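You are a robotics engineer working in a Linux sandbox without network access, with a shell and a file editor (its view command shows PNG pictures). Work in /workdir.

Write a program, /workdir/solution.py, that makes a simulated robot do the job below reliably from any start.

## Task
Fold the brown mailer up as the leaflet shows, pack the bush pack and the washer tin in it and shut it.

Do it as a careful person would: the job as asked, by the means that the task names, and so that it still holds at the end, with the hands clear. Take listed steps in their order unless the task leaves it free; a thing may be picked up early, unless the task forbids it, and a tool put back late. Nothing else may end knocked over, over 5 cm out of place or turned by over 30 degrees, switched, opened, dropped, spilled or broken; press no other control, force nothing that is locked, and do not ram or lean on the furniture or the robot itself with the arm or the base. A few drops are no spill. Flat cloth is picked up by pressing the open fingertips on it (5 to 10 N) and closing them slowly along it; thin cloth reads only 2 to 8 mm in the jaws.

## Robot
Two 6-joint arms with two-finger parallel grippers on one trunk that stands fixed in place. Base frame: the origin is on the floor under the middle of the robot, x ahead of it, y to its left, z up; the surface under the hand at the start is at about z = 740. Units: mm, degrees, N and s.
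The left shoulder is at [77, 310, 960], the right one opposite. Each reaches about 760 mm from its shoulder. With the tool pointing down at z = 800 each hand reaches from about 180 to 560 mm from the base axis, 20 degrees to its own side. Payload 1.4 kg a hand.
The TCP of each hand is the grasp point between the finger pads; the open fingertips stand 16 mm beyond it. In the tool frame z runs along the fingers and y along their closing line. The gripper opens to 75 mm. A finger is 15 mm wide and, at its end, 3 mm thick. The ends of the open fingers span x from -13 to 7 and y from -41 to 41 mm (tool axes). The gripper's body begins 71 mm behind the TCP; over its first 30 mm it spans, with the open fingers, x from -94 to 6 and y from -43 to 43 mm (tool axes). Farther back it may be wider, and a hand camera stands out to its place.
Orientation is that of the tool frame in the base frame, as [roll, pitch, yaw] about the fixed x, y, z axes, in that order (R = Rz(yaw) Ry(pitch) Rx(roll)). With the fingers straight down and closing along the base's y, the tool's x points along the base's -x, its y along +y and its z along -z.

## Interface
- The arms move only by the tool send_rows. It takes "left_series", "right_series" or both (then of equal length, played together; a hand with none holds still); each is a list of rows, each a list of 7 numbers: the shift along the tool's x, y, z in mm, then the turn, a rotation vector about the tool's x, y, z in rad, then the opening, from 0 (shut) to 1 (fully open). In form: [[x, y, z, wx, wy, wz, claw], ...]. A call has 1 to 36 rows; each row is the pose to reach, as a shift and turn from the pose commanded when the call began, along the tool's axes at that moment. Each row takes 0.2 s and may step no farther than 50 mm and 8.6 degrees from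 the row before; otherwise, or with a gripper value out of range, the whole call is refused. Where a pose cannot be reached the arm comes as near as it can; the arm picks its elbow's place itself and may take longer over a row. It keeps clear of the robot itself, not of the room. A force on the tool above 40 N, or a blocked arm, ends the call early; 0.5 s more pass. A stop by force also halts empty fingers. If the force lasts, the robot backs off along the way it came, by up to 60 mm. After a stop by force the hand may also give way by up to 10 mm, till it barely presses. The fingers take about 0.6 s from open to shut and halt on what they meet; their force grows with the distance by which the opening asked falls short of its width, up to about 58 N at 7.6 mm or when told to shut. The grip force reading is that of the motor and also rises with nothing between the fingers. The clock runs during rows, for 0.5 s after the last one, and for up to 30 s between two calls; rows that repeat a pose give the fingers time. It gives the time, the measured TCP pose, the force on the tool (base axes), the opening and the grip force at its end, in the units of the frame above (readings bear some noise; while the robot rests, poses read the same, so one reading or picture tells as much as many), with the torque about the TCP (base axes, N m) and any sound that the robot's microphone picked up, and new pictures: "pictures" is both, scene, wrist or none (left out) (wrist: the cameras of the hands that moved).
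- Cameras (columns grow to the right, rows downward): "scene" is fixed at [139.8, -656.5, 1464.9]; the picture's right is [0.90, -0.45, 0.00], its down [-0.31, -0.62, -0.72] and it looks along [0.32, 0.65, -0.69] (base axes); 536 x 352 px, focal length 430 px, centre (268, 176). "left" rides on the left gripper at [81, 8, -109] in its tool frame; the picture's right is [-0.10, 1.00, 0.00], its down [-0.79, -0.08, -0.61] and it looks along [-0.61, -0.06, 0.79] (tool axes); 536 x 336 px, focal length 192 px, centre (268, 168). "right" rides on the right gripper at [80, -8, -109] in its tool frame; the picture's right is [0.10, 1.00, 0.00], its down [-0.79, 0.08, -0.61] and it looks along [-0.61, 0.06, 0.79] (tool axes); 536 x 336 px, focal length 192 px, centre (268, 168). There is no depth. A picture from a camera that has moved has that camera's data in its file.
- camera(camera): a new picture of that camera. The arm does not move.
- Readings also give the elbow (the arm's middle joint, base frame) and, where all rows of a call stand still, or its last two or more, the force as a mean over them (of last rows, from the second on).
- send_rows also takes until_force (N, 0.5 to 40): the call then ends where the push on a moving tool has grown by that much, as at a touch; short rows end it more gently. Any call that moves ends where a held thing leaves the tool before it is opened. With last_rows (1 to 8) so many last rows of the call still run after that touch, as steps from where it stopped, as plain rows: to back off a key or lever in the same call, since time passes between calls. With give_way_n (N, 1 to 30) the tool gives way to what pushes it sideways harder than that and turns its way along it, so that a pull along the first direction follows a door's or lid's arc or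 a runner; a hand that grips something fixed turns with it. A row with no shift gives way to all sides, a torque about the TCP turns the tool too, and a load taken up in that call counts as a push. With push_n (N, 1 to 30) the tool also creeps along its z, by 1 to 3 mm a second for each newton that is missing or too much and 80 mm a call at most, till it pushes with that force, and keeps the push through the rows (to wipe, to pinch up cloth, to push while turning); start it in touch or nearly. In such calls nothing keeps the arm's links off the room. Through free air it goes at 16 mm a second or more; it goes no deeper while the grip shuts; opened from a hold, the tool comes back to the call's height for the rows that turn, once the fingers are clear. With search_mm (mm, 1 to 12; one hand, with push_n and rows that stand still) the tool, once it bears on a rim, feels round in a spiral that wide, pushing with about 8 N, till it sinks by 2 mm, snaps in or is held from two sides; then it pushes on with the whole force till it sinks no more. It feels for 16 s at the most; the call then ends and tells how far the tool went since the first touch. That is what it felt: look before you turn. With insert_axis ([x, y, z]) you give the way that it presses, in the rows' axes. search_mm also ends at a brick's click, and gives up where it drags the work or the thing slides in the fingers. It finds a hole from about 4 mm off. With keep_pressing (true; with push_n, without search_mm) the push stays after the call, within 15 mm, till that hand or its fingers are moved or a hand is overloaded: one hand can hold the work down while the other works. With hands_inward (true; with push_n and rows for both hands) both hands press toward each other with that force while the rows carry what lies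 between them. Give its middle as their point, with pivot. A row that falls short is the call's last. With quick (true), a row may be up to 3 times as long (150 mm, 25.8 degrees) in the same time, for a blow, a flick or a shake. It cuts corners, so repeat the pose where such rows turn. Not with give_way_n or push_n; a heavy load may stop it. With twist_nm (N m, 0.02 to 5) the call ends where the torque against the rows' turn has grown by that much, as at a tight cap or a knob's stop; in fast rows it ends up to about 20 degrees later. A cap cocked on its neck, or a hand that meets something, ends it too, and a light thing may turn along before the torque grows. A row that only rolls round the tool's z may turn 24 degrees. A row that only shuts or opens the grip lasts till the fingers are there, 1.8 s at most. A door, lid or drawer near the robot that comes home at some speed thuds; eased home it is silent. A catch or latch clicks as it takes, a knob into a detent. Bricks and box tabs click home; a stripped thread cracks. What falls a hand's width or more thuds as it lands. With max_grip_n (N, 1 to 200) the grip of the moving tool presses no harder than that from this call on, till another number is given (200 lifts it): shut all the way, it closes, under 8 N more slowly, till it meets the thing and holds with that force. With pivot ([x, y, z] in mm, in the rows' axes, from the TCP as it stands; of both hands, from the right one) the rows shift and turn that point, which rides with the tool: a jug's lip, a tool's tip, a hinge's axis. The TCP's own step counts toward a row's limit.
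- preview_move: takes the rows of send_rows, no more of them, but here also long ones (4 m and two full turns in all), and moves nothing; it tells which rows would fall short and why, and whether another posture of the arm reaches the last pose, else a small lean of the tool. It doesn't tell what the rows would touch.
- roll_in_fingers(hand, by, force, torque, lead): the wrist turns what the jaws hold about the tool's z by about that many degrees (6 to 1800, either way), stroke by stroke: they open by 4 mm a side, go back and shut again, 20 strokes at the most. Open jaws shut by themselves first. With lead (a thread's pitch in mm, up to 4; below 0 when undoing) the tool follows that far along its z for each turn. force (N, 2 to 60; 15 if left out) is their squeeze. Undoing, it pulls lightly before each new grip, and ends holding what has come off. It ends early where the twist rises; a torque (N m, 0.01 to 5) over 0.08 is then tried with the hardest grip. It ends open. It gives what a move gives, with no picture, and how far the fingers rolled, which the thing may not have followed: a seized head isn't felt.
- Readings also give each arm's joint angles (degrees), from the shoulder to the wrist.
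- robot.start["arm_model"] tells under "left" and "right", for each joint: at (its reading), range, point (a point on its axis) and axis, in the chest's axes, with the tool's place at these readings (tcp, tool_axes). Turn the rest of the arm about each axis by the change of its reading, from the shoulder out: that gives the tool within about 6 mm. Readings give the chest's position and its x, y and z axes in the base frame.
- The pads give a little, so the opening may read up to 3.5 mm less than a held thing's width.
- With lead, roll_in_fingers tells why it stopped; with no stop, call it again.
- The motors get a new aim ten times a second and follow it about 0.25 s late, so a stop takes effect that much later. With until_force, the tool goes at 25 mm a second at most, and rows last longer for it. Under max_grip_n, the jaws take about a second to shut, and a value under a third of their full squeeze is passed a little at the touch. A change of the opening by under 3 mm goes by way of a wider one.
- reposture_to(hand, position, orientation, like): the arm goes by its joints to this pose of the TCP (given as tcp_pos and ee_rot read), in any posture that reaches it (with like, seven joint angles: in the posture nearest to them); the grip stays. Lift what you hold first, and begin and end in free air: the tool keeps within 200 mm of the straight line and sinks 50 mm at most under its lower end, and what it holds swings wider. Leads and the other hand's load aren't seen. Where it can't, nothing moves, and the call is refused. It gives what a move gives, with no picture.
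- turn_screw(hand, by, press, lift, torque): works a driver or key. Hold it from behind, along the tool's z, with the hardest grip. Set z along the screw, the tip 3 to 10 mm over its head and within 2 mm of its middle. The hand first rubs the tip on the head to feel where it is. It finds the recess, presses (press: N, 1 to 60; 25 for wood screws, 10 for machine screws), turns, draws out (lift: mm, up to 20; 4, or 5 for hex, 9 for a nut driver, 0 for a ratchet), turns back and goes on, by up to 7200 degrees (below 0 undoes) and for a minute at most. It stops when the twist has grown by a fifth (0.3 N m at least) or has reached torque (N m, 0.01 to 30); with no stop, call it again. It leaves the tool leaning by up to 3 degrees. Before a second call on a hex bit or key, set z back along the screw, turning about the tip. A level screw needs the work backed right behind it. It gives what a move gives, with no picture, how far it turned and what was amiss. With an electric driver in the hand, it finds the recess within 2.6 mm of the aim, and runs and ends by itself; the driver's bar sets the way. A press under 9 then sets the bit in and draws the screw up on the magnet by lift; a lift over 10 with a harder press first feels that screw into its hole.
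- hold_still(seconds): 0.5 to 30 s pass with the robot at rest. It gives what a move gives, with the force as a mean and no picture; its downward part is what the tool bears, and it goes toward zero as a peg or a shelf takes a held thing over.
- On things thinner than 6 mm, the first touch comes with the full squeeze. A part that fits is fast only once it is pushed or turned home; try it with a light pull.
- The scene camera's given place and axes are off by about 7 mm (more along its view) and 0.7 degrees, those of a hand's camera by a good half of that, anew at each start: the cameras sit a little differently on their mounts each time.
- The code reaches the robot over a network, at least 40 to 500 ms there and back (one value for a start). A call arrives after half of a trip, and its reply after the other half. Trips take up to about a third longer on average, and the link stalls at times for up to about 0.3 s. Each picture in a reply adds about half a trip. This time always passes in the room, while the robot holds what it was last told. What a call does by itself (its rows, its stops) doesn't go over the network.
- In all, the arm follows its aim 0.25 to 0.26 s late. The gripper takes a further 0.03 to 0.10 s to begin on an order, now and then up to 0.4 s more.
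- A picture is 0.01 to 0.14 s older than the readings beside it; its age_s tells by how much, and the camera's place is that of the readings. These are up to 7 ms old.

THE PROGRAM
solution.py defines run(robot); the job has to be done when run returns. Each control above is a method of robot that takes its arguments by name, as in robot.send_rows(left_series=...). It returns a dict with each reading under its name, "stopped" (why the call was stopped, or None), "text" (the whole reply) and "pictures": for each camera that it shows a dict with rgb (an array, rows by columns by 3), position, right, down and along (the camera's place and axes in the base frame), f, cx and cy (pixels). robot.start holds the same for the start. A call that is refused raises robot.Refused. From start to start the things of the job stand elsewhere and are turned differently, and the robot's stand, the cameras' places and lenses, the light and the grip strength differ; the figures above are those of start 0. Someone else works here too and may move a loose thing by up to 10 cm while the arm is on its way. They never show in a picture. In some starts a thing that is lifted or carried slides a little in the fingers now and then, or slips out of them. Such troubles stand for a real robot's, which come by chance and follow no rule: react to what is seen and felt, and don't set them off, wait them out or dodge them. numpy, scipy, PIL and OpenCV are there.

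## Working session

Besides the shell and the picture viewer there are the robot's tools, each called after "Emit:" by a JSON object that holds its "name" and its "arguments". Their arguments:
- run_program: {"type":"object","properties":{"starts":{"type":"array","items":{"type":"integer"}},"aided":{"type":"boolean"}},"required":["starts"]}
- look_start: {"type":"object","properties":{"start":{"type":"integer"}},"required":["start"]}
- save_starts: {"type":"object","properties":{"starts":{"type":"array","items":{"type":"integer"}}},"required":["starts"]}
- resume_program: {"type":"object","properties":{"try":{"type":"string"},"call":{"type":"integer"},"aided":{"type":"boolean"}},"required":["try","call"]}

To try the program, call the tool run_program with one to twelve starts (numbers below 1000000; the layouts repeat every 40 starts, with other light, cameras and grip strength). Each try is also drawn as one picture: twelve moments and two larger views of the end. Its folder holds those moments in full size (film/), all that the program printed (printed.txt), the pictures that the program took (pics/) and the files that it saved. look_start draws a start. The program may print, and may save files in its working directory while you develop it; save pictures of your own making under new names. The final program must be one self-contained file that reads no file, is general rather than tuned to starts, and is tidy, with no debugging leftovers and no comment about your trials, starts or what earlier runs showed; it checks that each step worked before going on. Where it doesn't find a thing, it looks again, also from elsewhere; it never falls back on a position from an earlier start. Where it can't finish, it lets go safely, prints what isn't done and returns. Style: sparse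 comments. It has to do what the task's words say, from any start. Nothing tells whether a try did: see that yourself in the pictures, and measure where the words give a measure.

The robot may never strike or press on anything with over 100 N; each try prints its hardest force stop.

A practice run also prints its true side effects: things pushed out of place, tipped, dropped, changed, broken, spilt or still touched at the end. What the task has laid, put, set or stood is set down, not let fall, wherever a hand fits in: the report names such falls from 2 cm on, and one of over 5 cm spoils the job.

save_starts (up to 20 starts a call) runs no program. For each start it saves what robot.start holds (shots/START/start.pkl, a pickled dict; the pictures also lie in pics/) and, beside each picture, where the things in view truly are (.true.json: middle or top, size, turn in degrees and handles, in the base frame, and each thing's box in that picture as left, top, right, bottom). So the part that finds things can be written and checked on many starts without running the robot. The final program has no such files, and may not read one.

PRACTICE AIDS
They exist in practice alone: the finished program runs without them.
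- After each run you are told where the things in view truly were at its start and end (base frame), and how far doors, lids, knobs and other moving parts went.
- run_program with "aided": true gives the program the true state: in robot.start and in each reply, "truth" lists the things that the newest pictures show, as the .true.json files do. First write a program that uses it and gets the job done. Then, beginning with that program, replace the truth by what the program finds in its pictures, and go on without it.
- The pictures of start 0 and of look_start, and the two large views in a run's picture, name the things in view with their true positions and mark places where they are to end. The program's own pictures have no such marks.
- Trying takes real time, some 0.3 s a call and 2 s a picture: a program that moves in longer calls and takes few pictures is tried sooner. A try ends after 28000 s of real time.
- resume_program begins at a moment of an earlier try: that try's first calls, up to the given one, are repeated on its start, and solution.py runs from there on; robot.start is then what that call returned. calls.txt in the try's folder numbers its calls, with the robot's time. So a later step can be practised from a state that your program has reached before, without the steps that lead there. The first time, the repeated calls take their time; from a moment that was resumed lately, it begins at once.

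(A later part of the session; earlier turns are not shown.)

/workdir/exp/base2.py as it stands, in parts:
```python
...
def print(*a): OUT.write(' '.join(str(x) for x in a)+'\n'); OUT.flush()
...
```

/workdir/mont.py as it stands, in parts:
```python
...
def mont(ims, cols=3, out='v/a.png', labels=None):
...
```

```bash
cd /workdir && cat exp/base1.py exp/base2.py exp/e8.py && cat geo.py dry.py
```

```text
import pickle, json, time
np.set_printoptions(precision=1, suppress=True, linewidth=200)
def rpy(a): return Rotation.from_euler('xyz', a, degrees=True).as_matrix()
LOG=[]
class Bot:
    def __init__(s, robot):
        s.r = robot; s.last = robot.start; s.n=0
        s.T = {h: s.read(h) for h in HANDS}
        s.g = {h: min(1, s.last[h + '_opening'] / 74.9) for h in HANDS}
        s.log()
    def read(s,h): return frame(rpy(s.last[h + '_ee_rot']), s.last[h + '_tcp_pos'])
    def log(s):
        LOG.append(dict(s.last, n=s.n, cmd={h:s.T[h].copy() for h in HANDS}, g=dict(s.g))); s.n+=1
    def save(s): pickle.dump(LOG,open('log.pkl','wb'))
    def show(s,h):
        print(s.n-1, h, 'cmd', s.T[h][:3,3], 'err', (s.read(h) - s.T[h])[:3,3], 'rerr', np.degrees(logm(s.read(h)[:3,:3] @ s.T[h][:3,:3].T)), 'F', s.last[h + '_wrist_force'], 'dq', np.delete(s.last[h + '_joint angles'],2)-joints_for(h,s.T[h])[0], 'op', s.last[h + '_opening'], 't', s.last['time_s'], s.last['stopped'] or '', [l for l in s.last['text'].split('\n') if not l.startswith(('left_','right_','chest','time'))] or '')
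    def repo(s,h,T):
        s.last=s.r.reposture_to(hand=h,position=T[:3,3].tolist(),orientation=Rotation.from_matrix(T[:3,:3]).as_euler('xyz',degrees=True).tolist())
        s.T[h]=T; s.log(); s.show(h)
    def play(s,path,**kw):
        n=len(next(iter(path.values())))
        for h in path:
            m=min(joints_for(h,T)[1] for T,g in path[h])
            if m<1: print('MARGIN',h,m,[joints_for(h,T)[0] for T,g in path[h]][-1])
        for i in range(0, n, 36):
            a = {}
            for h in path:
                a[h + '_series'] = [[*map(float,(inv(s.T[h])@T)[:3,3]), *map(float, logm((inv(s.T[h])@T)[:3,:3])), float(g)] for T, g in path[h][i:i + 36]]
                s.T[h], s.g[h] = path[h][i:i + 36][-1]
            s.last = s.r.send_rows(**a, **(kw if i+36>=n else {k:v for k,v in kw.items() if k!='pictures'}))
            for h in path:
                if s.last['stopped'] or h+' hand out of reach' in s.last['text']: s.T[h]=s.read(h)
            s.log()
        for h in path: s.show(h)
        return s.last
    def go(s, tg, v=30, w=8, **kw):
        n = 1
        for h, (T, g) in tg.items():
            D=inv(s.T[h])@T
            n = max(n, int(np.ceil(np.linalg.norm(D[:3,3]) / v)), int(np.ceil(np.degrees(np.linalg.norm(logm(D[:3,:3]))) / w)))
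        path={}
        for h,(T,g) in tg.items():
            D=inv(s.T[h])@T
            path[h]=[(s.T[h]@frame(expm(logm(D[:3,:3])*k/n),D[:3,3]*k/n),g) for k in range(1,n+1)]
        return s.play(path,**kw)
    def goq(s,h,T,g=None,**kw):
        g=s.g[h] if g is None else g
        q0,q1=joints_for(h,s.T[h])[0],joints_for(h,T)[0]
        n=1
        while True:
            Ts=[chain(h,q0+(q1-q0)*k/n)[0] for k in range(n+1)]
            if all(np.linalg.norm((a-b)[:3,3])<35 and np.linalg.norm(logm(a[:3,:3].T@b[:3,:3]))<.14 for a,b in zip(Ts,Ts[1:])): break
            n+=1
        return s.play({h:[(T,g) for T in Ts[1:]]},**kw)
    def cam(s,c):
        r=s.r.camera(camera=c); s.last=dict(s.last,**r); s.log(); return r
PARK={h:chain(h,vec(-40,5,100,75,90,-20))[0] for h in HANDS}
import sys
OUT=open('out.txt','w')
def print(*a): OUT.write(' '.join(str(x) for x in a)+'\n'); OUT.flush()
OFF={'left':vec(0.82,-0.78,1.08,-1.8,0.48,-4.26),'right':vec(0.48,-0.04,0.11,-0.34,1.06,0.68)}
M=frame(rot(Z,-93.45),(365,47.3,740))
def cmd(h,T): return chain(h,joints_for(h,T)[0]-OFF[h])[0]
def true(b,h): return chain(h,joints_for(h,b.read(h))[0]+OFF[h])[0]
def ori(z,x):
    z=unit(z); y=unit(np.cross(z,x)); return np.c_[np.cross(y,z),y,z]
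def tip(R,p,at=(-5,0,16)): return frame(R,vec(*p)-R@vec(*at))
def state(b):
    t=b.last.get('truth') or []
    if t: print('    ',t[0]['centre'],t[0]['yaw'],t[0]['tilt'],{x['name'][13:]:x['now'] for x in t if 'now' in x and abs(x['now'])>=1})
def show(s,h):
    T=inv(M)@true(s,h); C=inv(M)@chain(h,joints_for(h,s.T[h])[0]+OFF[h])[0]
    print(s.n-1,h[0],'aim',apply(C,(-5,0,16)),'is',apply(T,(-5,0,16)),'F',M[:3,:3].T@s.last[h+'_wrist_force'],'op',s.last[h+'_opening'],s.last['stopped'] or '', [l for l in s.last['text'].split('\n') if not l.startswith(('left_','right_','chest','time','stop')) and 'joints allow' not in l] or '')
    if s.last.get('pictures'): state(s)
    if s.last['stopped']: raise StopIteration
Bot.show=show
def mv(b,h,T,g=None,**kw): return b.go({h:(cmd(h,M@T),b.g[h] if g is None else g)},**kw)
def mq(b,h,T,g=None,**kw): return b.goq(h,cmd(h,M@T),g,**kw)
def pl(b,h,Ts,g=None,**kw): return b.play({h:[(cmd(h,M@T),b.g[h] if g is None else g) for T in Ts]},**kw)
def run(robot):
    b=Bot(robot)
    try: main(b)
    except StopIteration: pass
    finally: b.save()
def sc(a): return np.sin(np.radians(a)),np.cos(np.radians(a))
def poly(pts,v):
    pts=[vec(*p) for p in pts]; o=[]
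    for a,c in zip(pts,pts[1:]):
        n=max(1,int(np.ceil(np.linalg.norm(c-a)/v))); o+=[a+(c-a)*k/n for k in range(1,n+1)]
    return o
def ang(b,n): 
    return ([x['now'] for x in b.last['truth'] if n in x['name']] or [0])[0]
def wait(b,h,s):
    b.last=b.r.hold_still(seconds=s); b.cam(h); b.show(h)
KQ=vec(250,250,200,14,14,12)
def ff(h,T,F=(0,0,0),p=None):
    T=M@T; q=joints_for(h,T)[0]; _,A,P=chain(h,q); p=apply(T,(0,0,16)) if p is None else apply(M,p)
    return chain(h,q-OFF[h]+np.degrees(np.cross(A,p-P)@(M[:3,:3]@F)/1000/KQ))[0]
def plf(b,h,rows,**kw): return b.play({h:[(ff(h,T,*a),g) for T,g,*a in rows]},**kw)
_play=Bot.play
def play(s,path,**kw):
    out={h:[] for h in path}; cur=dict(s.T)
    for i in range(len(next(iter(path.values())))):
        D={h:inv(cur[h])@path[h][i][0] for h in path}
        n=max(1+int(max(np.linalg.norm(d[:3,3])/48,np.linalg.norm(logm(d[:3,:3]))/.145)) for d in D.values())
        for h,d in D.items():
            out[h]+=[(cur[h]@frame(expm(logm(d[:3,:3])*k/n),d[:3,3]*k/n),path[h][i][1]) for k in range(1,n+1)]; cur[h]=path[h][i][0]
    return _play(s,out,**kw)
Bot.play=play
def show(s,h):
    T=inv(M)@true(s,h)
    print(s.n-1,h[0],'is',apply(T,(0,0,16)),'lean',np.degrees(np.arctan2(T[:2,2],-T[2,2])).round(),'F',M[:3,:3].T@s.last[h+'_wrist_force'],'op',s.last[h+'_opening'],s.last[h+'_grip_force'],s.last['stopped'] or '', [l for l in s.last['text'].split('\n') if not l.startswith(('left_','right_','chest','time','stop','taken')) and 'joints allow' not in l] or '')
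    if s.last.get('pictures'): state(s)
    if s.last['stopped']: raise StopIteration
Bot.show=show
def lift(b,h,o,u,L,xdir,top,N=24,grip=10):
    o,u=vec(*o),vec(*u); ax=np.cross(u,Z)
    R0=ori((0,0,-1),xdir); sg=-np.sign(R0[:,1]@u); B=o+u*(L+3-75)+Z*2.8; B2=B+1.5*u
    P=lambda a,z,w,B=B: tip(rot(ax,a)@R0,B+Z*z,(0,sg*w/2,16))
    mq(b,h,P(-2,40,75),1); mv(b,h,P(-2,8,75),v=15)
    mid=B+u*37
    plf(b,h,[(P(-2,0,75),1),(P(-2,0,75),1,-Z*N/2,mid),(P(-2,0,75),1,-Z*N,B+u*12)])
    plf(b,h,[(P(-2,0,75),0,-Z*N,B+u*12)]*5,max_grip_n=grip,pictures='wrist')
    A=np.linspace(3,top,1+int(top/6))
    for part in (A[:3],A[3:4],A[4:5],A[5:]):
        plf(b,h,[(P(a,0,72-2*(a/45)**2,B2),0,-Z*N,B2) for a in part],pictures='wrist')
    plf(b,h,[(P(top,1,70,B2),1)]*3+[(P(top,6,70,B2+4*u),1),(P(top-7,25,70,B2+12*u),1)],max_grip_n=200)
    mv(b,h,P(0,50,75),pictures='wrist')
def main(b):
    for h in HANDS: b.repo(h,PARK[h])
    h='left'
    lift(b,h,(-84.8,-80,0),(-1,0,0),49.3,(0,-1,0),36)
    R0=ori((0,0,-1),(0,-1,0))
    G=lambda a,r,off=0:about((-84.8,0,1.4),Y,a-90)@tip(R0,(-84.8+off,-88,1.4+r),(0,0,16))
    mv(b,h,G(40,75),.55); mv(b,h,G(40,35),.55,v=10,pictures='wrist')
    b.play({h:[(ff(h,G(40,r)),g) for r,g in ((30,.4),(25,.3),(20,.2),(20,0),(20,0))]},pictures='wrist')
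    a0=40
    for a,t in ((95,0),(95,10),(95,30),(95,90),(125,0),(125,30)):
        pl(b,h,[G(x,20) for x in np.linspace(a0,a,10)],0,pictures='wrist')
        for k in range(0,t,30): b.r.hold_still(seconds=min(30,t))
        a0=75
        pl(b,h,[G(x,25) for x in np.linspace(a,a0,9)],.55,pictures='wrist')
        pl(b,h,[G(a0,20)]*3,0)
    pl(b,h,[G(a0,20)]*3,.5); mv(b,h,G(a0,100)); b.goq(h,PARK[h])
    lift(b,'right',(40,-54,0),(0,-1,0),64.5,(1,0,0),33,grip=12)
import sys; sys.path.insert(0,'src')
from kin import *
def box(x,y,z): return vec(*[(a,b,c) for a in x for b in y for c in z])
def cyl(a,b,r,n=12):
    a,b=vec(*a),vec(*b); d=unit(b-a); u=unit(np.cross(d,[.3,.5,.81])); v=np.cross(d,u)
    ring=np.array([r*(np.cos(t)*u+np.sin(t)*v) for t in np.arange(n)*2*np.pi/n])
    return np.vstack([a+ring,b+ring])
def links(h,q):
    s=SIDE[h]; T=frame(p=(0,300*s,0)); o=[]
    for p,a,d in zip(JOINT_AT,(-s*Z,Y,Y,Y,s*X,s*Z),q-JOINT_ZERO):
        T=T@about(p,a,d); o.append(T)
    return o
FINGER=[vec((-6,0,16),(6.5,0,16),(-6,2.6,16),(6.5,2.6,16),(7.4,0,-14),(7.4,6.5,-14),(-31,0,-14),(-31,6.5,-14)),
        vec((7.4,0,-14),(7.4,6.5,-14),(-31,0,-14),(-31,6.5,-14),(7.4,2,-62),(7.4,24,-54),(7.4,24,-62),(-62,2,-48),(-62,20,-48),(-88,2,-62),(-88,24,-62)),
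        box((-88,7),(-32,25),(-71,-62))]
HAND=[box((-94,6),(-45,45),(-93,-71)),cyl((-44,0,-93),(-44,0,-197),30),cyl((-20,0,-135),(75,0,-118),7,6),cyl((78,0,-106),(92,0,-125),18,6)]
ARM=[(1,cyl((80,0,960),(80,0,1224),34)),(2,cyl((80,-45,1224),(80,45,1224),40)),(2,cyl((110,0,1284),(325,0,1284),30)),(2,cyl((325,-35,1284),(325,35,1284),33)),
     (3,cyl((365,0,1210),(425,0,1210),33)),(3,np.vstack([box((330,365),(-35,35),(1270,1300)),box((365,395),(-33,33),(1215,1245))])),(4,cyl((345,0,1210),(365,0,1210),26))]
def hulls(h,q,op):
    L=links(h,q); T=L[5]@frame(DOWN,TCP_AT)
    o=[apply(T,(f+[0,op/2,0])*[1,s,1]) for s in (1,-1) for f in FINGER]+[apply(T,p) for p in HAND]
    return o+[apply(L[k],p) for k,p in ARM]
PLATE=box((-60,150),(-430,430),(845,893))
if __name__=='__main__':
    from cal import *
    ims=[]
    for s in (0,12,25,23):
        d=pickle.load(open(f'shots/{s}/start.pkl','rb')); p=d['pictures']['scene']; C=inv(camT(p))
        im=cv2.resize((255*(p['rgb']/255)**.6).astype('u1'),None,fx=1.5,fy=1.5,interpolation=cv2.INTER_CUBIC)
        for h in HANDS:
            for P in hulls(h,np.delete(d[h+'_joint angles'],2),75)+[PLATE]:
                cv2.polylines(im,[cv2.convexHull((proj(p,C,P)*1.5).astype('i4'))],True,(255,0,0))
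        ims.append(im)
    mont(ims,2)
# kinematic dry run of solution.py: joint margins and clearances
from geo import *
import pickle, json, runpy, mujoco
def rpy(a): return Rotation.from_euler('xyz', a, degrees=True).as_matrix()
NAMES='tip+ fin+ rack+ tip- fin- rack- plate motor stalk cam upper elbow fore j4 j5 bracket hub'.split()
def gjk(A,B):
    from scipy.optimize import nnls
    v=A.mean(0)-B.mean(0); S=[]
    for _ in range(30):
        w=A[(A@v).argmin()]-B[(B@v).argmax()]
        if S and v@v-v@w<1e-3*(v@v)+1e-6: break
        S.append(w); P=np.array(S); l=nnls(np.vstack([P.T,np.full(len(S),1e4)]),[0,0,0,1e4])[0]; l/=l.sum(); v=l@P; S=[s for s,k in zip(S,l) if k>1e-9]
        if v@v<1e-2: return 0.
    return np.linalg.norm(v)
def clear(HA,HB,na=NAMES,nb=NAMES,lim=60):
    best=(lim,'','')
    ca=[(a.mean(0),np.linalg.norm(a-a.mean(0),axis=1).max()) for a in HA]; cb=[(a.mean(0),np.linalg.norm(a-a.mean(0),axis=1).max()) for a in HB]
    for d,i,j in sorted((np.linalg.norm(a[0]-b[0])-a[1]-b[1],i,j) for i,a in enumerate(ca) for j,b in enumerate(cb)):
        if d>best[0]: break
        best=min(best,(round(gjk(HA[i],HB[j])),na[i],nb[j]))
    return best
class Dry:
    Refused=ValueError
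    def __init__(s,n):
        s.start=pickle.load(open(f'shots/{n}/start.pkl','rb')); s.start['truth']=[dict(name='brown mailer front wall',now=20,centre=0,yaw=0,tilt=0)]
        s.T={h:frame(rpy(s.start[h+'_ee_rot']),s.start[h+'_tcp_pos']) for h in HANDS}; s.g={h:1 for h in HANDS}; s.n=0
    def rep(s):
        r=dict(s.start,text='',pictures={}); s.n+=1
        for h in HANDS: r[h+'_tcp_pos']=s.T[h][:3,3]; r[h+'_ee_rot']=Rotation.from_matrix(s.T[h][:3,:3]).as_euler('xyz',degrees=True)
        return r
    def reposture_to(s,hand,position,orientation): s.T[hand]=frame(rpy(orientation),position); return s.rep()
    def camera(s,camera): return s.rep()
    def hold_still(s,seconds): return s.rep()
    def send_rows(s,**k):
        rows={h:k[h+'_series'] for h in HANDS if h+'_series' in k}; T0=dict(s.T); c=(99,);t=(99,); m=(99,)
        for i in range(len(next(iter(rows.values())))):
            for h in rows:
                r=rows[h][i]; N=T0[h]@frame(expm(r[3:6]),r[:3]); D=inv(s.T[h])@N
                assert np.linalg.norm(D[:3,3])<=50*(1+2*k.get('quick',0)) and np.linalg.norm(logm(D[:3,:3]))<=.15*(1+2*k.get('quick',0)),(s.n+1,i)
                s.T[h]=N; s.g[h]=r[6]
            H={h:hulls(h,joints_for(h,s.T[h])[0],s.g[h]*75) for h in HANDS}
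            c=min(c,clear(H['left'],H['right'],lim=30),*[clear(H[h][:10]+H[h][13:],[PLATE],NAMES[:10]+NAMES[13:],['trunk'],30) for h in rows])
            t=min(t,*[(round(P[:,2].min()-740),n) for h in rows for P,n in zip(H[h],NAMES) if n[:3] not in ('tip',)])
            m=min(m,*[(round(joints_for(h,s.T[h])[1]),h,joints_for(h,s.T[h])[0].round().tolist()) for h in rows])
        if c[0]<20 or t[0]<8 or m[0]<3: sys.stdout.write(f'{s.n+1} {c} {t} {m}\n')
        return s.rep()
if __name__=='__main__': runpy.run_path('solution.py')['run'](Dry(19))
```

View /workdir/start0/pics/000_scene.png

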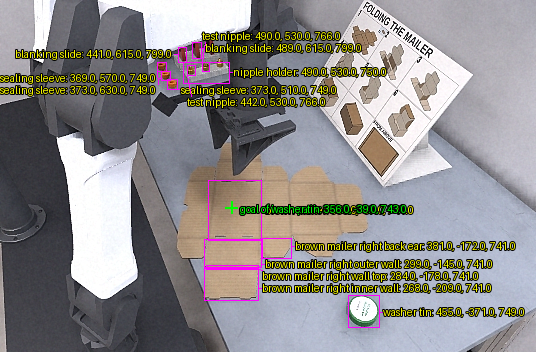

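```bash
cd /workdir && cat cal.py cal2.py cal3.py fing.py mont.py; cat shots/19/pics/000_scene.true.json | head -c 3000; ls runs/004_start19 runs/004_start19/pics
```

```text
import sys; sys.path.insert(0,'src')
from kin import *
from mont import mont
import pickle, json
np.set_printoptions(precision=2,suppress=True,linewidth=200)
def rpy(a): return Rotation.from_euler('xyz', a, degrees=True).as_matrix()
HALF=vec((0,-108),(5.5,-109.5),(9.5,-113.5),(11,-118.5),(85,-118.5),(85,-117),(108,-116),(133,-102),(133,-63),(130,-57),(130,-55.5),(153,-55.5),(153,-51),(223,-49),(223,49),(153,51),(153,55.5),(130,55.5),(130,57),(133,63),(133,102),(108,116),(85,117),(78,120),(95,127),(112,141),(125,156),(131,169),(131,196),(77,218),(77,223.5),(72,223.5),(72,266),(70,274),(64,280),(56,282),(0,282))
def samples(H,step=4):
    P=np.vstack([H,H[-2:0:-1]*[-1,1]]); o=[];n=[];idx=[]
    for i,(a,b) in enumerate(zip(P,np.roll(P,-1,0))):
        L=np.linalg.norm(b-a)
        if L<5.5: continue
        k=max(1,int((L-4)/step))
        for t in (2+(np.arange(k)+.5)/k*(L-4))/L:
            o.append([*(a+(b-a)*t),0]); n.append([(b-a)[1]/L,-(b-a)[0]/L,0]); idx.append((i,t))
    return np.array(o),np.array(n),np.array(idx)
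def camT(p):
    R=np.array([p['right'],p['down'],p['along']]).T
    u,_,v=np.linalg.svd(R)
    return frame(u@v,p['position'])
def proj(p,C,P):
    c=apply(C,P); z=np.maximum(c[...,2:],1)
    return c[...,:2]/z*p['f']+[p['cx']-.5,p['cy']-.5]
def samp(im,uv): return cv2.remap(im,uv[...,0].astype('f4'),uv[...,1].astype('f4'),cv2.INTER_LINEAR,borderMode=cv2.BORDER_CONSTANT,borderValue=np.nan)
def fit(p,M,H=HALF,ranges=(25,15,8,4,3,3)):
    P0,N,idx=samples(H)
    rgb=p['rgb'].astype('f4')
    F=np.log(rgb[...,0]+8)-np.log(rgb[...,2]+8); V=rgb.mean(2)
    F=cv2.GaussianBlur(F,(0,0),.6)
    C=inv(camT(p))@M
    dark=np.percentile(V[:130],50)*.5
    for r in ranges:
        eye=inv(C)[:3,3]
        P=P0.copy(); P[:,2]=np.where(((eye-P)*N).sum(1)>0,0,3)
        uv=proj(p,C,P); t=proj(p,C,P+np.cross(Z,N))-uv; sc=np.linalg.norm(t,axis=1); t/=sc[:,None]+1e-9
        n=np.c_[t[:,1],-t[:,0]]; n*=np.sign(((proj(p,C,P+N)-uv)*n).sum(1))[:,None]
        s=np.arange(-r-3,r+3.01,.5)
        pts=uv[:,None]+n[:,None]*s[None,:,None]
        f=samp(F,pts); v=samp(V,pts)
        g=np.nan_to_num(f[:,4:-8]+f[:,2:-10]*.5-f[:,8:-4]-f[:,10:-2]*.5)/1.5
        g[np.nan_to_num(np.minimum(v[:,:-12],v[:,12:]))<dark]=0
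        k=np.clip((g*(1-.3*(s[6:-6]/r)**2)).argmax(1),1,g.shape[1]-2); i=np.arange(len(k))
        a,b,c=g[i,k-1],g[i,k],g[i,k+1]
        off=s[6:-6][k]+.5*np.clip(.5*(a-c)/(a-2*b+c-1e-9),-1,1)
        ok=(b>.22)&(a>0)&(c>0)&(apply(C,P)[:,2]>30)
        tg=uv+n*off[:,None]
        if ok.sum()<20: return None
        res=lambda x:((proj(p,frame(expm(x[:3]),x[3:]*200)@C,P[ok])-tg[ok])*n[ok]).sum(1)
        o=least_squares(res,np.zeros(6),loss='cauchy',f_scale=r/6)
        C=frame(expm(o.x[:3]),o.x[3:]*200)@C
    return dict(C=C,ok=ok,res=o.fun,tg=tg[ok],n=n[ok],idx=idx[ok],z=P[ok,2],uv=proj(p,C,P))
if __name__=='__main__':
    out=[];ims=[]
    for run in ('004_start19','004_start17'):
        L=pickle.load(open(f'runs/{run}/log.pkl','rb'))
        m=L[0]['truth'][0]; M=frame(rot(Z,m['yaw']),[*m['centre'][:2],740])
        for l in L:
            for h,p in l['pictures'].items():
                if h=='scene': continue
                r=fit(p,M)
                if r is None or r['ok'].sum()<120 or np.median(abs(r['res']))>.5: continue
                T=frame(rpy(l[h+'_ee_rot']),l[h+'_tcp_pos']); K=inv(T)@camT(p); Tt=M@inv(r['C'])@inv(K)
                print(run[-2:],h[0],l['n'],r['ok'].sum(),round(np.median(abs(r['res'])),2),(Tt-T)[:3,3].round(1),np.degrees(logm((inv(T)@Tt)[:3,:3])).round(1))
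                out.append(dict(r,run=run,h=h,l={k:v for k,v in l.items() if k!='pictures'},p={k:v for k,v in p.items() if k!='rgb'},M=M,T=T,K=K))
                im=p['rgb'].copy()
                for u in r['uv'][r['ok']]: cv2.circle(im,tuple(np.round(u).astype(int)),0,(255,0,0))
                ims.append(im)
    pickle.dump(out,open('v/cal.pkl','wb')); mont(ims[::14][:6],3)
from cal import *
from PIL import Image
D=pickle.load(open('v/cal.pkl','rb'))
H=HALF.copy()
def pts(H,d):
    P=np.vstack([H,H[-2:0:-1]*[-1,1]]); i=d['idx'][:,0].astype(int); t=d['idx'][:,1:]
    return np.c_[P[i]*(1-t)+np.roll(P,-1,0)[i]*t,d['z']]
def res(H,d,C): return ((proj(d['p'],C,pts(H,d))-d['tg'])*d['n']).sum(1)
for it in range(4):
    o=least_squares(lambda x:np.concatenate([res(HALF+x.reshape(-1,2),d,d['C']) for d in D]+[x*.1]),(H-HALF).ravel(),loss='cauchy',f_scale=.4,max_nfev=8)
    H=HALF+o.x.reshape(-1,2)
    for d in D:
        o=least_squares(lambda x:res(H,d,frame(expm(x[:3]),x[3:]*200)@d['C']),np.zeros(6),loss='cauchy',f_scale=.4)
        d['C']=frame(expm(o.x[:3]),o.x[3:]*200)@d['C']; d['res']=o.fun
print(H.round(1).tolist(), np.median([np.median(abs(d['res'])) for d in D]))
for d in D: d['P']=pts(H,d)
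pickle.dump(D,open('v/cal2.pkl','wb'))
sc=4
xs=np.arange(-20,240,1/sc); ys=np.arange(295,-130,-1/sc)
acc=0;ws=0
Ls={r:pickle.load(open(f'runs/{r}/log.pkl','rb')) for r in ('004_start19','004_start17')}
for d in D:
  p=Ls[d['run']][d['l']['n']]['pictures'][d['h']]
  for sg in (1,-1):
    g=np.stack([*np.meshgrid(xs*sg,ys),np.full((len(ys),len(xs)),3.)],-1)
    uv=proj(p,d['C'],g); z=apply(d['C'],g)[...,2]
    im=cv2.remap(p['rgb'],uv[...,0].astype('f4'),uv[...,1].astype('f4'),cv2.INTER_CUBIC).astype('f4')
    w=cv2.erode((im[...,0]>85).astype('u1')|cv2.morphologyEx((im[...,0]>85).astype('u1'),cv2.MORPH_CLOSE,np.ones((25,25))),np.ones((21,21)))*(inv(d['C'])[2,3]/np.maximum(z,50)**3*1e4)**3
    acc=acc+im*w[...,None]; ws=ws+w[...,None]
a=np.clip((acc/(ws+1e-12)-60)*1.6,0,255).astype('u1')
for x in range(0,240,20):
    for y in range(-120,295,20): cv2.drawMarker(a,(int((x+20)*sc),int((295-y)*sc)),(255,0,0),0,5)
Image.fromarray(a).save('v/a.png')
from cal import *
D=pickle.load(open('v/cal2.pkl','rb')); V,cams=pickle.load(open('v/fing.pkl','rb'))
K0={}
for h in HANDS:
    s=SIDE[h]; R=np.array([[-0.0976*s,-0.7869,-0.6093],[0.9952,-0.0772*s,-0.0598*s],[0,-0.6122,0.7907]]); u,_,v=np.linalg.svd(R); K0[h]=frame(u@v,(80.1,7.95*s,-109.5))
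def grav(h,q):
    T,A,P=chain(h,q)
    ms=[(1.4,(P[1]+P[2])/2,2),(1.0,(P[2]+P[3])/2,3),(.45,(P[3]+P[4])/2+A[4]*SIDE[h]*40,4),(.4,P[4],5),(.6,apply(T,(-35,0,-110)),6)]
    return np.array([sum(m*9.81e-3*np.cross(c-P[j],-Z)@A[j] for m,c,k in ms if j<k) for j in range(6)])
for d in D:
    d['q']=joints_for(d['h'],d['T'])[0]; d['g']=grav(d['h'],d['q'])
    d['lag']=joints_for(d['h'],d['l']['cmd'][d['h']])[0]-d['q']
print(np.std([(inv(K0[d['h']])@d['K'])[:3,3] for d in D],0),np.std([d['q']-np.delete(d['l'][d['h']+'_joint angles'],2) for d in D],0))
for run in ('004_start19','004_start17'):
    S=[d for d in D if d['run']==run and d['l']['n']>0]
    for use in ((0,0,0),(1,0,0),(1,1,0),(1,1,1)):
        def model(x,d):
            h=d['h']; y=x[3:].reshape(2,-1)[HANDS.index(h)]; c=cams[int(run[-2:]),h]
            dq=y[:6]+use[0]*y[9:15]*(d['g']-[0,9,4.7,.4,0,0])+use[1]*y[15:21]*np.tanh(d['g']/.05)*[0,0,0,1,1,1]+use[2]*y[21:27]*np.tanh(d['lag']/.1)
            return chain(h,d['q']+dq)[0], frame(expm(np.radians(y[6:9])))@K0[h]@frame(expm(np.radians(c[:3])),c[3:]), d['M']@frame(rot(Z,x[0]),(x[1],x[2],0))
        sig=np.r_[.3,.3,.3,np.tile(np.r_[[3]*6,[.15]*3,[1]*18],2)]
        def err(x,d):
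            T,K,M=model(x,d); Tt=M@inv(d['C'])@inv(K)
            return np.r_[(Tt-T)[:3,3],np.degrees(logm((inv(T)@Tt)[:3,:3]))]
        o=least_squares(lambda x:np.concatenate([err(x,d)/[.7,.7,.7,.2,.2,.2] for d in S]+[x/sig]),np.zeros(57),method='lm',max_nfev=200)
        for i,h in enumerate(HANDS):
            E=np.array([err(o.x,d) for d in S if d['h']==h]); y=o.x[3:].reshape(2,-1)[i]
            print(run,h,use,'rms',np.sqrt((E**2).mean(0)),'off',y[:6],y[6:9],o.x[:3])
            if sum(use)==3: print('  grav',y[9:15],'back',y[15:21],'lag',y[21:])
from cal import *
from scipy.sparse import lil_matrix
K0={}
for h in HANDS:
    s=SIDE[h]; R=np.array([[-0.0976*s,-0.7869,-0.6093],[0.9952,-0.0772*s,-0.0598*s],[0,-0.6122,0.7907]]); u,_,v=np.linalg.svd(R); K0[h]=frame(u@v,(80.1,7.95*s,-109.5))
px=vec((375,622),(210,440),(245,383),(476,172),(543,82),(552,82),(567,130),(568,250),(564,530),(770,530),(770,460),(795,437),(988,426),(956,200),(947,90),(953,51),(961,51),(1035,142),(1235,290),(1295,362),(1367,473),(1248,642))/4+[80,130]
dep=vec(115,85,92,130,147,147,145,140,125, 80,80,82,80,140,143,143,143,126,92,85,76,110)
sg=np.r_[[-1]*9,[1]*13]
V0=apply(K0['left'],np.c_[(px-[267.5,167.5])/191.7,np.ones(len(px))]*dep[:,None]); V0[:,1]-=sg*37.45
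idx=[]
for i in range(len(px)-1):
    if i==8: continue
    L=np.linalg.norm(px[i+1]-px[i]); k=max(1,int(L/4))
    idx+=[(i,(j+.5)/k) for j in range(k)]
idx=np.array(idx); I=idx[:,0].astype(int); Tt=idx[:,1:]
def model(V,h,op):
    V=(V+np.outer(sg,Y)*op/2)*[1,SIDE[h],1]
    return V[I]*(1-Tt)+V[I+1]*Tt, V[I+1]-V[I]
pics=[]
for s in range(40):
    d=pickle.load(open(f'shots/{s}/start.pkl','rb'))
    for h in HANDS: pics.append(((s,h),d['pictures'][h],d[h+'_opening']))
for s in (19,17):
    for l in pickle.load(open(f'runs/004_start{s}/log.pkl','rb'))[1:]:
        for h,p in l['pictures'].items():
            if h!='scene': pics.append(((s,h),p,l[h+'_opening']))
cams={k:np.zeros(6) for k,_,_ in pics}
def KK(h,x): return inv(K0[h]@frame(expm(np.radians(x[:3])),x[3:]))
def meas(V,k,p,op,r):
    h=k[1]; P,D=model(V,h,op); C=KK(h,cams[k]); uv=proj(p,C,P); t=proj(p,C,P+D*.01)-uv; t/=np.linalg.norm(t,axis=1)[:,None]
    n=np.c_[t[:,1],-t[:,0]]*SIDE[h]
    G=p['rgb'].astype('f4').max(2); s=np.arange(-r-1,r+1.01,.5)
    f=samp(G,uv[:,None]+n[:,None]*s[None,:,None]); g=np.nan_to_num(f[:,3:-1]-f[:,1:-3]); sc=np.nan_to_num(g/(f[:,:-4]+30))
    j=np.clip(sc.argmax(1),2,g.shape[1]-3); i=np.arange(len(j)); j=j+(g[i,j+1]>g[i,j])
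    a,b,c=g[i,j-1],g[i,j],g[i,j+1]; off=s[2:-2][j]+.5*np.clip(.5*(a-c)/(a-2*b+c-1e-9),-1,1)
    ok=b>12
    if op<60: ok&=~np.isin(I,(0,9,10,11,20))&~((I==7)&(Tt[:,0]>.5))
    if op<10: ok&=np.isin(I,(2,3,16,17,18))
    return ok,(uv+n*off[:,None])[ok],n[ok]
sig=np.r_[[.4]*3,[4]*3]
def res(V,x,k,p,op,m): return ((proj(p,KK(k[1],x),model(V,k[1],op)[0][m[0]])-m[1])*m[2]).sum(1)
V=V0.copy(); keys=list(cams)
for it in range(3):
    for k,p,op in pics[:80]:
        for r in (22,14,8,4):
            m=meas(V,k,p,op,r)
            cams[k]=least_squares(lambda x:np.r_[res(V,x,k,p,op,m),x/sig*r/6],cams[k],loss='soft_l1',f_scale=r/8).x
    for r in (5,2):
        ms=[meas(V,k,p,op,r) for k,p,op in pics]; nv=V.size
        def f(x):
            V=V0+x[:nv].reshape(-1,3); c=x[nv:].reshape(-1,6)
            rr=np.concatenate([res(V,c[keys.index(k)],k,p,op,m) for (k,p,op),m in zip(pics,ms)])/.3
            return np.r_[np.sign(rr)*np.sqrt(np.log1p(rr*rr)),x[:nv]/6,(c/sig).ravel()]
        x0=np.r_[(V-V0).ravel(),np.ravel([cams[k] for k in keys])]
        S=lil_matrix((len(f(x0)),len(x0)),dtype=int); a=0
        for (k,_,_),m in zip(pics,ms):
            n=m[0].sum(); S[a:a+n,:nv]=1; j=nv+6*keys.index(k); S[a:a+n,j:j+6]=1; a+=n
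        for j in range(len(x0)): S[a+j,j]=1
        from scipy.optimize._numdiff import approx_derivative
        for _ in range(6):
            J=approx_derivative(f,x0,method='2-point',abs_step=1e-5,sparsity=S); x0=x0-np.linalg.solve((J.T@J).toarray(),J.T@f(x0))*.7
        V=V0+x0[:nv].reshape(-1,3); cams=dict(zip(keys,x0[nv:].reshape(-1,6)))
    c=np.array(list(cams.values())); print(c.mean(0),c.std(0))
print(V.round(2).tolist())
print(sorted([(round(np.median(abs(res(V,cams[k],k,p,op,m))),2),int(m[0].sum()),k) for (k,p,op),m in zip(pics[:80],ms)])[::-1][:8])
for s in (19,17):
    for h in HANDS: print(s,h,cams[s,h])
pickle.dump((V,cams),open('v/fing.pkl','wb'))
import sys, glob, numpy as np, cv2
from PIL import Image
def mont(ims, cols=3, out='v/a.png', labels=None):
    h=max(i.shape[0] for i in ims); w=max(i.shape[1] for i in ims)
    rows=(len(ims)+cols-1)//cols
    o=np.zeros((rows*h,cols*w,3),'u1')
    for k,i in enumerate(ims):
        y,x=k//cols*h,k%cols*w
        o[y:y+i.shape[0],x:x+i.shape[1]]=i
        if labels: cv2.putText(o,str(labels[k]),(x+3,y+14),0,.5,(255,255,0),1,cv2.LINE_AA)
    Image.fromarray(o).save(out)
if __name__=='__main__':
    cols=int(sys.argv[1]); sc=float(sys.argv[2]); fs=sys.argv[3:]
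    mont([cv2.resize(np.array(Image.open(f).convert('RGB')),None,fx=sc,fy=sc,interpolation=cv2.INTER_CUBIC if sc>1 else cv2.INTER_AREA) for f in fs],cols,labels=[f.split('/')[-1][:-4] for f in fs])
{"time_s": 0.0, "things": [{"name": "brown mailer", "centre": [364.0, 47.0, 741.0], "size": [176.0, 108.0, 3.0], "yaw": -93.0, "tilt": 0, "foot_top_z": [740.0, 743.0], "box": [255, 183, 322, 248]}, {"name": "bush pack", "centre": [583.0, 243.0, 750.0], "size": [74.0, 50.0, 20.0], "yaw": -69.0, "tilt": 0, "foot_top_z": [740.0, 760.0], "box": [271, 112, 299, 134]}, {"name": "brown mailer inside", "top": [368.0, 47.0, 743.0], "size": [132.0, 81.0], "yaw": -93.0}, {"name": "washer tin", "centre": [488.0, -148.0, 749.0], "size": [52.0, 52.0, 18.0], "yaw": -103.0, "tilt": 0, "foot_top_z": [740.0, 758.0], "box": [355, 216, 374, 234]}, {"name": "sealing sleeve", "centre": [369.0, 570.0, 749.0], "size": [28.0, 28.0, 19.0], "yaw": -90.0, "tilt": 0, "foot_top_z": [740.0, 758.0], "box": [159, 103, 168, 112]}, {"name": "blanking slide", "centre": [441.0, 615.0, 799.0], "size": [44.0, 13.0, 106.0], "yaw": -90.0, "tilt": 0, "foot_top_z": [746.0, 852.0], "box": [157, 63, 174, 86]}, {"name": "sealing sleeve", "centre": [373.0, 510.0, 749.0], "size": [28.0, 28.0, 19.0], "yaw": -90.0, "tilt": 0, "foot_top_z": [740.0, 758.0], "box": [173, 113, 183, 123]}, {"name": "sealing sleeve", "centre": [373.0, 630.0, 749.0], "size": [28.0, 28.0, 19.0], "yaw": -90.0, "tilt": 0, "foot_top_z": [740.0, 758.0]}, {"name": "test nipple", "centre": [442.0, 530.0, 766.0], "size": [22.0, 22.0, 37.0], "yaw": -90.0, "tilt": 0, "foot_top_z": [748.0, 785.0], "box": [184, 93, 191, 101]}, {"name": "blanking slide", "centre": [489.0, 615.0, 799.0], "size": [44.0, 13.0, 106.0], "yaw": -90.0, "tilt": 0, "foot_top_z": [746.0,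 852.0], "box": [168, 53, 185, 76]}, {"name": "test nipple", "centre": [490.0, 530.0, 766.0], "size": [22.0, 22.0, 37.0], "yaw": -90.0, "tilt": 0, "foot_top_z": [748.0, 785.0], "box": [194, 83, 202, 91]}, {"name": "nipple holder", "centre": [490.0, 530.0, 750.0], "size": [40.0, 136.0, 20.0], "yaw": -90.0, "tilt": 0, "foot_top_z": [740.0, 760.0], "box": [179, 70, 217, 108]}, {"name": "slide holder", "centre": [490.0, 615.0, 755.0], "size": [64.0, 136.0, 30.0], "yaw": -90.0, "tilt": 0, "foot_top_z": [740.0, 770.0], "box": [166, 55, 201, 95]}, {"name": "blanking slide", "centre": [537.0, 615.0, 799.0], "size": [44.0, 13.0, 106.0], "yaw": -90.0, "tilt": 0, "foot_top_z": [746.0, 852.0], "box": [178, 42, 195, 66]}, {"name": "test nipple", "centre": [538.0, 530.0, 766.0], "size": [22.0, 22.0, 37.0], "yaw": -90.0, "tilt": 0, "foot_top_z": [748.0, 785.0], "box": [204, 72, 212, 80]}, {"name": "clamp bar", "centre": [330.0, 860.0, 746.0], "size": [340.0, 30.0, 12.0], "yaw": -90.0, "tilt": 0, "foot_top_z": [740.0, 752.0], "box": [52, 29, 130, 95]}]}runs/004_start19:
calls.txt
film
film.png
log.pkl
pics
printed.txt
solution.py

runs/004_start19/pics:
000_left.json
000_left.png
000_right.json
000_right.png
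000_scene.json
000_scene.png
003_scene.json
003_scene.png
004_left.json
004_left.png
004_scene.json
004_scene.png
006_left.json
006_left.png
008_left.json
008_left.png
009_left.json
009_left.png
010_left.json
010_left.png
012_left.json
012_left.png
013_left.json
013_left.png
015_left.json
015_left.png
016_left.json
016_left.png
017_left.json
017_left.png
019_left.json
019_left.png
020_left.json
020_left.png
022_left.json
022_left.png
024_left.json
024_left.png
025_left.json
025_left.png
027_left.json
027_left.png
028_left.json
028_left.png
029_left.json
029_left.png
031_left.json
031_left.png
032_left.json
032_left.png
034_left.json
034_left.png
035_left.json
035_left.png
036_left.json
036_left.png
038_left.json
038_left.png
039_left.json
039_left.png
042_right.json
042_right.png
044_right.json
044_right.png
045_right.json
045_right.png
046_right.json
046_right.png
048_right.json
048_right.png
049_right.json
049_right.png
051_right.json
051_right.png
052_right.json
052_right.png
053_right.json
053_right.png
055_right.json
055_right.png
056_right.json
056_right.png
058_right.json
058_right.png
059_right.json
059_right.png
061_right.json
061_right.png
062_right.json
062_right.png
064_right.json
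064_right.png
065_right.json
065_right.png
066_right.json
066_right.png
068_right.json
068_right.png
069_right.json
069_right.png
070_right.json
070_right.png
071_right.json
071_right.png
072_right.json
072_right.png
074_right.json
074_right.png
```

```bash
cd /workdir && ls v; python3 - <<'E'
from cal import *
import glob
fs=sorted(glob.glob('runs/004_start19/pics/*_left.png'))
from PIL import Image
d=pickle.load(open('shots/0/start.pkl','rb'))
a=cv2.resize(d['pictures']['scene']['rgb'][0:190,310:460],None,fx=3.5,fy=3.5,interpolation=cv2.INTER_CUBIC)
b=np.vstack([np.array(Image.open(fs[i]).convert('RGB')) for i in (2,9)])
mont([a,b],2)
print(d.keys()); print(d['text'])
E
```

```text
a.png
avg.npy
cal.pkl
cal2.pkl
fing.pkl
s0.png
scenes0.png
scenes12.png
scenes24.png
scenes36.png
dict_keys(['stopped', 'text', 'time_s', 'left_tcp_pos', 'left_ee_rot', 'left_wrist_force', 'left_wrist_torque', 'left_opening', 'left_grip_force', 'left_joint angles', 'left_elbow', 'right_tcp_pos', 'right_ee_rot', 'right_wrist_force', 'right_wrist_torque', 'right_opening', 'right_grip_force', 'right_joint angles', 'right_elbow', 'chest position', 'chest axes', 'pictures', 'arm_model'])
time_s: 0.0
left_tcp_pos: [344.5, 502.7, 950.0]
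left_ee_rot: [179.4, 0.0, -179.6]
left_wrist_force: [-0.9, 0.0, 0.2]
left_wrist_torque: [0.05, 0.01, -0.01]
left_opening: 74.9
left_grip_force: 0.0
left_joint angles: [-31.5, 25.3, 0.0, 80.3, 74.1, 90.5, -31.1]
left_elbow: [172.9, 368.9, 1199.0]
right_tcp_pos: [306.2, -133.7, 996.6]
right_ee_rot: [179.5, 0.2, -179.7]
right_wrist_force: [-0.8, 0.0, 0.0]
right_wrist_torque: [0.07, 0.0, 0.03]
right_opening: 74.9
right_grip_force: 0.0
right_joint angles: [29.7, 13.5, 0.0, 85.7, 80.4, 89.7, 29.4]
right_elbow: [130.9, -260.0, 1217.0]
chest position: [-0.1, 0.1, 960.1]
chest axes: [[1.0, 0.0004, 0.0], [-0.0004, 1.0, 0.0], [0.0, 0.0, 1.0]]
```

View /workdir/v/a.png

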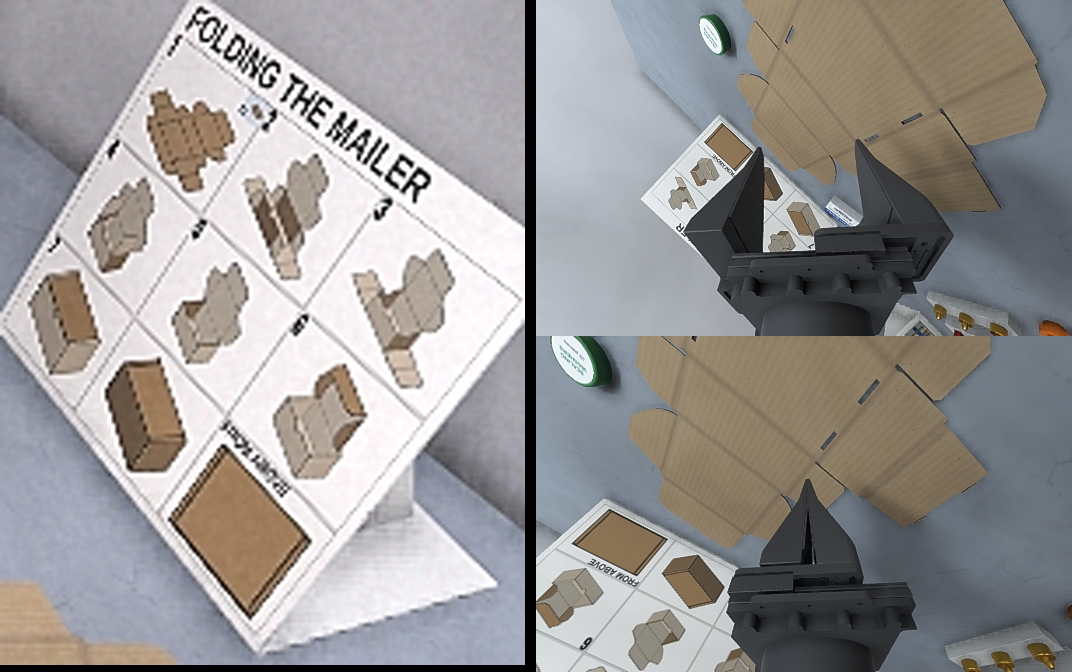

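```bash
cd /workdir && python3 - <<'E'
import pickle,glob
R=sorted(glob.glob('runs/*/'))[-1]
L=pickle.load(open(R+'log.pkl','rb'))
l=[x for x in L if x.get('truth')][8]
for t in l['truth'][:5]: print(t)
print([t['name'] for t in l['truth']])
print(l['text']); print({k:v for k,v in l.items() if k not in('truth','text','pictures','cmd')}); print({k:v for k,v in l['pictures']['left'].items() if k!='rgb'})
E
head -8 $(ls -d runs/*/ | tail -1)/calls.txt | cut -c1-200; df -h . | tail -1; du -sh runs
```

```text
{'name': 'brown mailer', 'centre': [364.0, 48.0, 742.0], 'size': [176.0, 108.0, 3.0], 'yaw': -93.0, 'tilt': 0, 'foot_top_z': [740.0, 743.0]}
{'name': 'bush pack', 'centre': [583.0, 243.0, 750.0], 'size': [74.0, 50.0, 20.0], 'yaw': -69.0, 'tilt': 0, 'foot_top_z': [740.0, 760.0]}
{'name': 'brown mailer inside', 'top': [368.0, 47.0, 743.0], 'size': [132.0, 81.0], 'yaw': -93.0}
{'name': 'washer tin', 'centre': [488.0, -148.0, 749.0], 'size': [52.0, 52.0, 18.0], 'yaw': -103.0, 'tilt': 0, 'foot_top_z': [740.0, 758.0]}
{'name': 'brown mailer left front ear', 'centre': [285.0, 158.0, 754.0], 'handles': [[290.0, 173.0, 763.0]], 'moves': 'turns', 'axis': [1.0, -0.06, 0.0], 'pivot': [282.0, 137.0, 741.0], 'now': 30.7, 'shut_open': [90.0, 0.0]}
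['brown mailer', 'bush pack', 'brown mailer inside', 'washer tin', 'brown mailer left front ear', 'brown mailer left outer wall', 'brown mailer front wall', 'brown mailer left wall top', 'brown mailer left inner wall', 'brown mailer left back ear', 'brown mailer back wall', 'brown mailer right front ear', 'brown mailer right outer wall', 'brown mailer left lid wing', 'brown mailer right back ear', 'brown mailer right wall top']
time_s: 16.9
left_tcp_pos: [290.5, 144.7, 767.4]
left_ee_rot: [160.2, -0.1, -178.8]
left_wrist_force: [1.1, -0.5, 27.8]
left_wrist_torque: [-0.79, -0.06, 0.03]
left_opening: 69.0
left_grip_force: 10.5
left_joint angles: [37.3, 37.4, 0.0, 109.8, 45.4, 105.3, 40.3]
left_elbow: [203.9, 190.9, 1170.0]
right_tcp_pos: [244.3, -474.8, 976.8]
right_ee_rot: [-179.9, -0.1, 160.4]
right_wrist_force: [0.0, -0.7, 0.3]
right_wrist_torque: [0.04, 0.01, 0.07]
right_opening: 74.9
right_grip_force: 0.0
right_joint angles: [-39.9, 5.1, 0.0, 100.0, 75.0, 90.1, -20.3]
right_elbow: [93.2, -327.9, 1222.9]
left joints allow a turn about the tool's z of: [170.0, -70.0]
chest position: [-0.3, -0.2, 960.0]
chest axes: [[1.0, 0.0, 0.0002], [0.0, 1.0, 0.0001], [-0.0002, -0.0001, 1.0]]
{'stopped': None, 'time_s': 16.9, 'left_tcp_pos': [290.5, 144.7, 767.4], 'left_ee_rot': [160.2, -0.1, -178.8], 'left_wrist_force': [1.1, -0.5, 27.8], 'left_wrist_torque': [-0.79, -0.06, 0.03], 'left_opening': 69.0, 'left_grip_force': 10.5, 'left_joint angles': [37.3, 37.4, 0.0, 109.8, 45.4, 105.3, 40.3], 'left_elbow': [203.9, 190.9, 1170.0], 'right_tcp_pos': [244.3, -474.8, 976.8], 'right_ee_rot': [-179.9, -0.1, 160.4], 'right_wrist_force': [0.0, -0.7, 0.3], 'right_wrist_torque': [0.04, 0.01, 0.07], 'right_opening': 74.9, 'right_grip_force': 0.0, 'right_joint angles': [-39.9, 5.1, 0.0, 100.0, 75.0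, 90.1, -20.3], 'right_elbow': [93.2, -327.9, 1222.9], "left joints allow a turn about the tool's z of": [170.0, -70.0], 'chest position': [-0.3, -0.2, 960.0], 'chest axes': [[1.0, 0.0, 0.0002], [0.0, 1.0, 0.0001], [-0.0002, -0.0001, 1.0]], 'n': 8, 'g': {'left': 0, 'right': 1}}
{'position': array([212. , 113.5, 873.3]), 'right': array([0.078 , 0.9383, 0.337 ]), 'down': array([ 0.7946, -0.2626,  0.5474]), 'along': array([ 0.602 ,  0.2251, -0.7661]), 'f': 191.7, 'cx': 268.0, 'cy': 168.0, 'age_s': 0.031}
1 1.0 s reposture_to
2 2.0 s reposture_to
3 5.0 s send_rows
4 6.2 s send_rows
5 7.4 s send_rows
6 13.7 s send_rows
7 15.5 s send_rows
8 16.9 s send_rows
/dev/vda        252G  1.9G   80G   3% /
412M	runs
```

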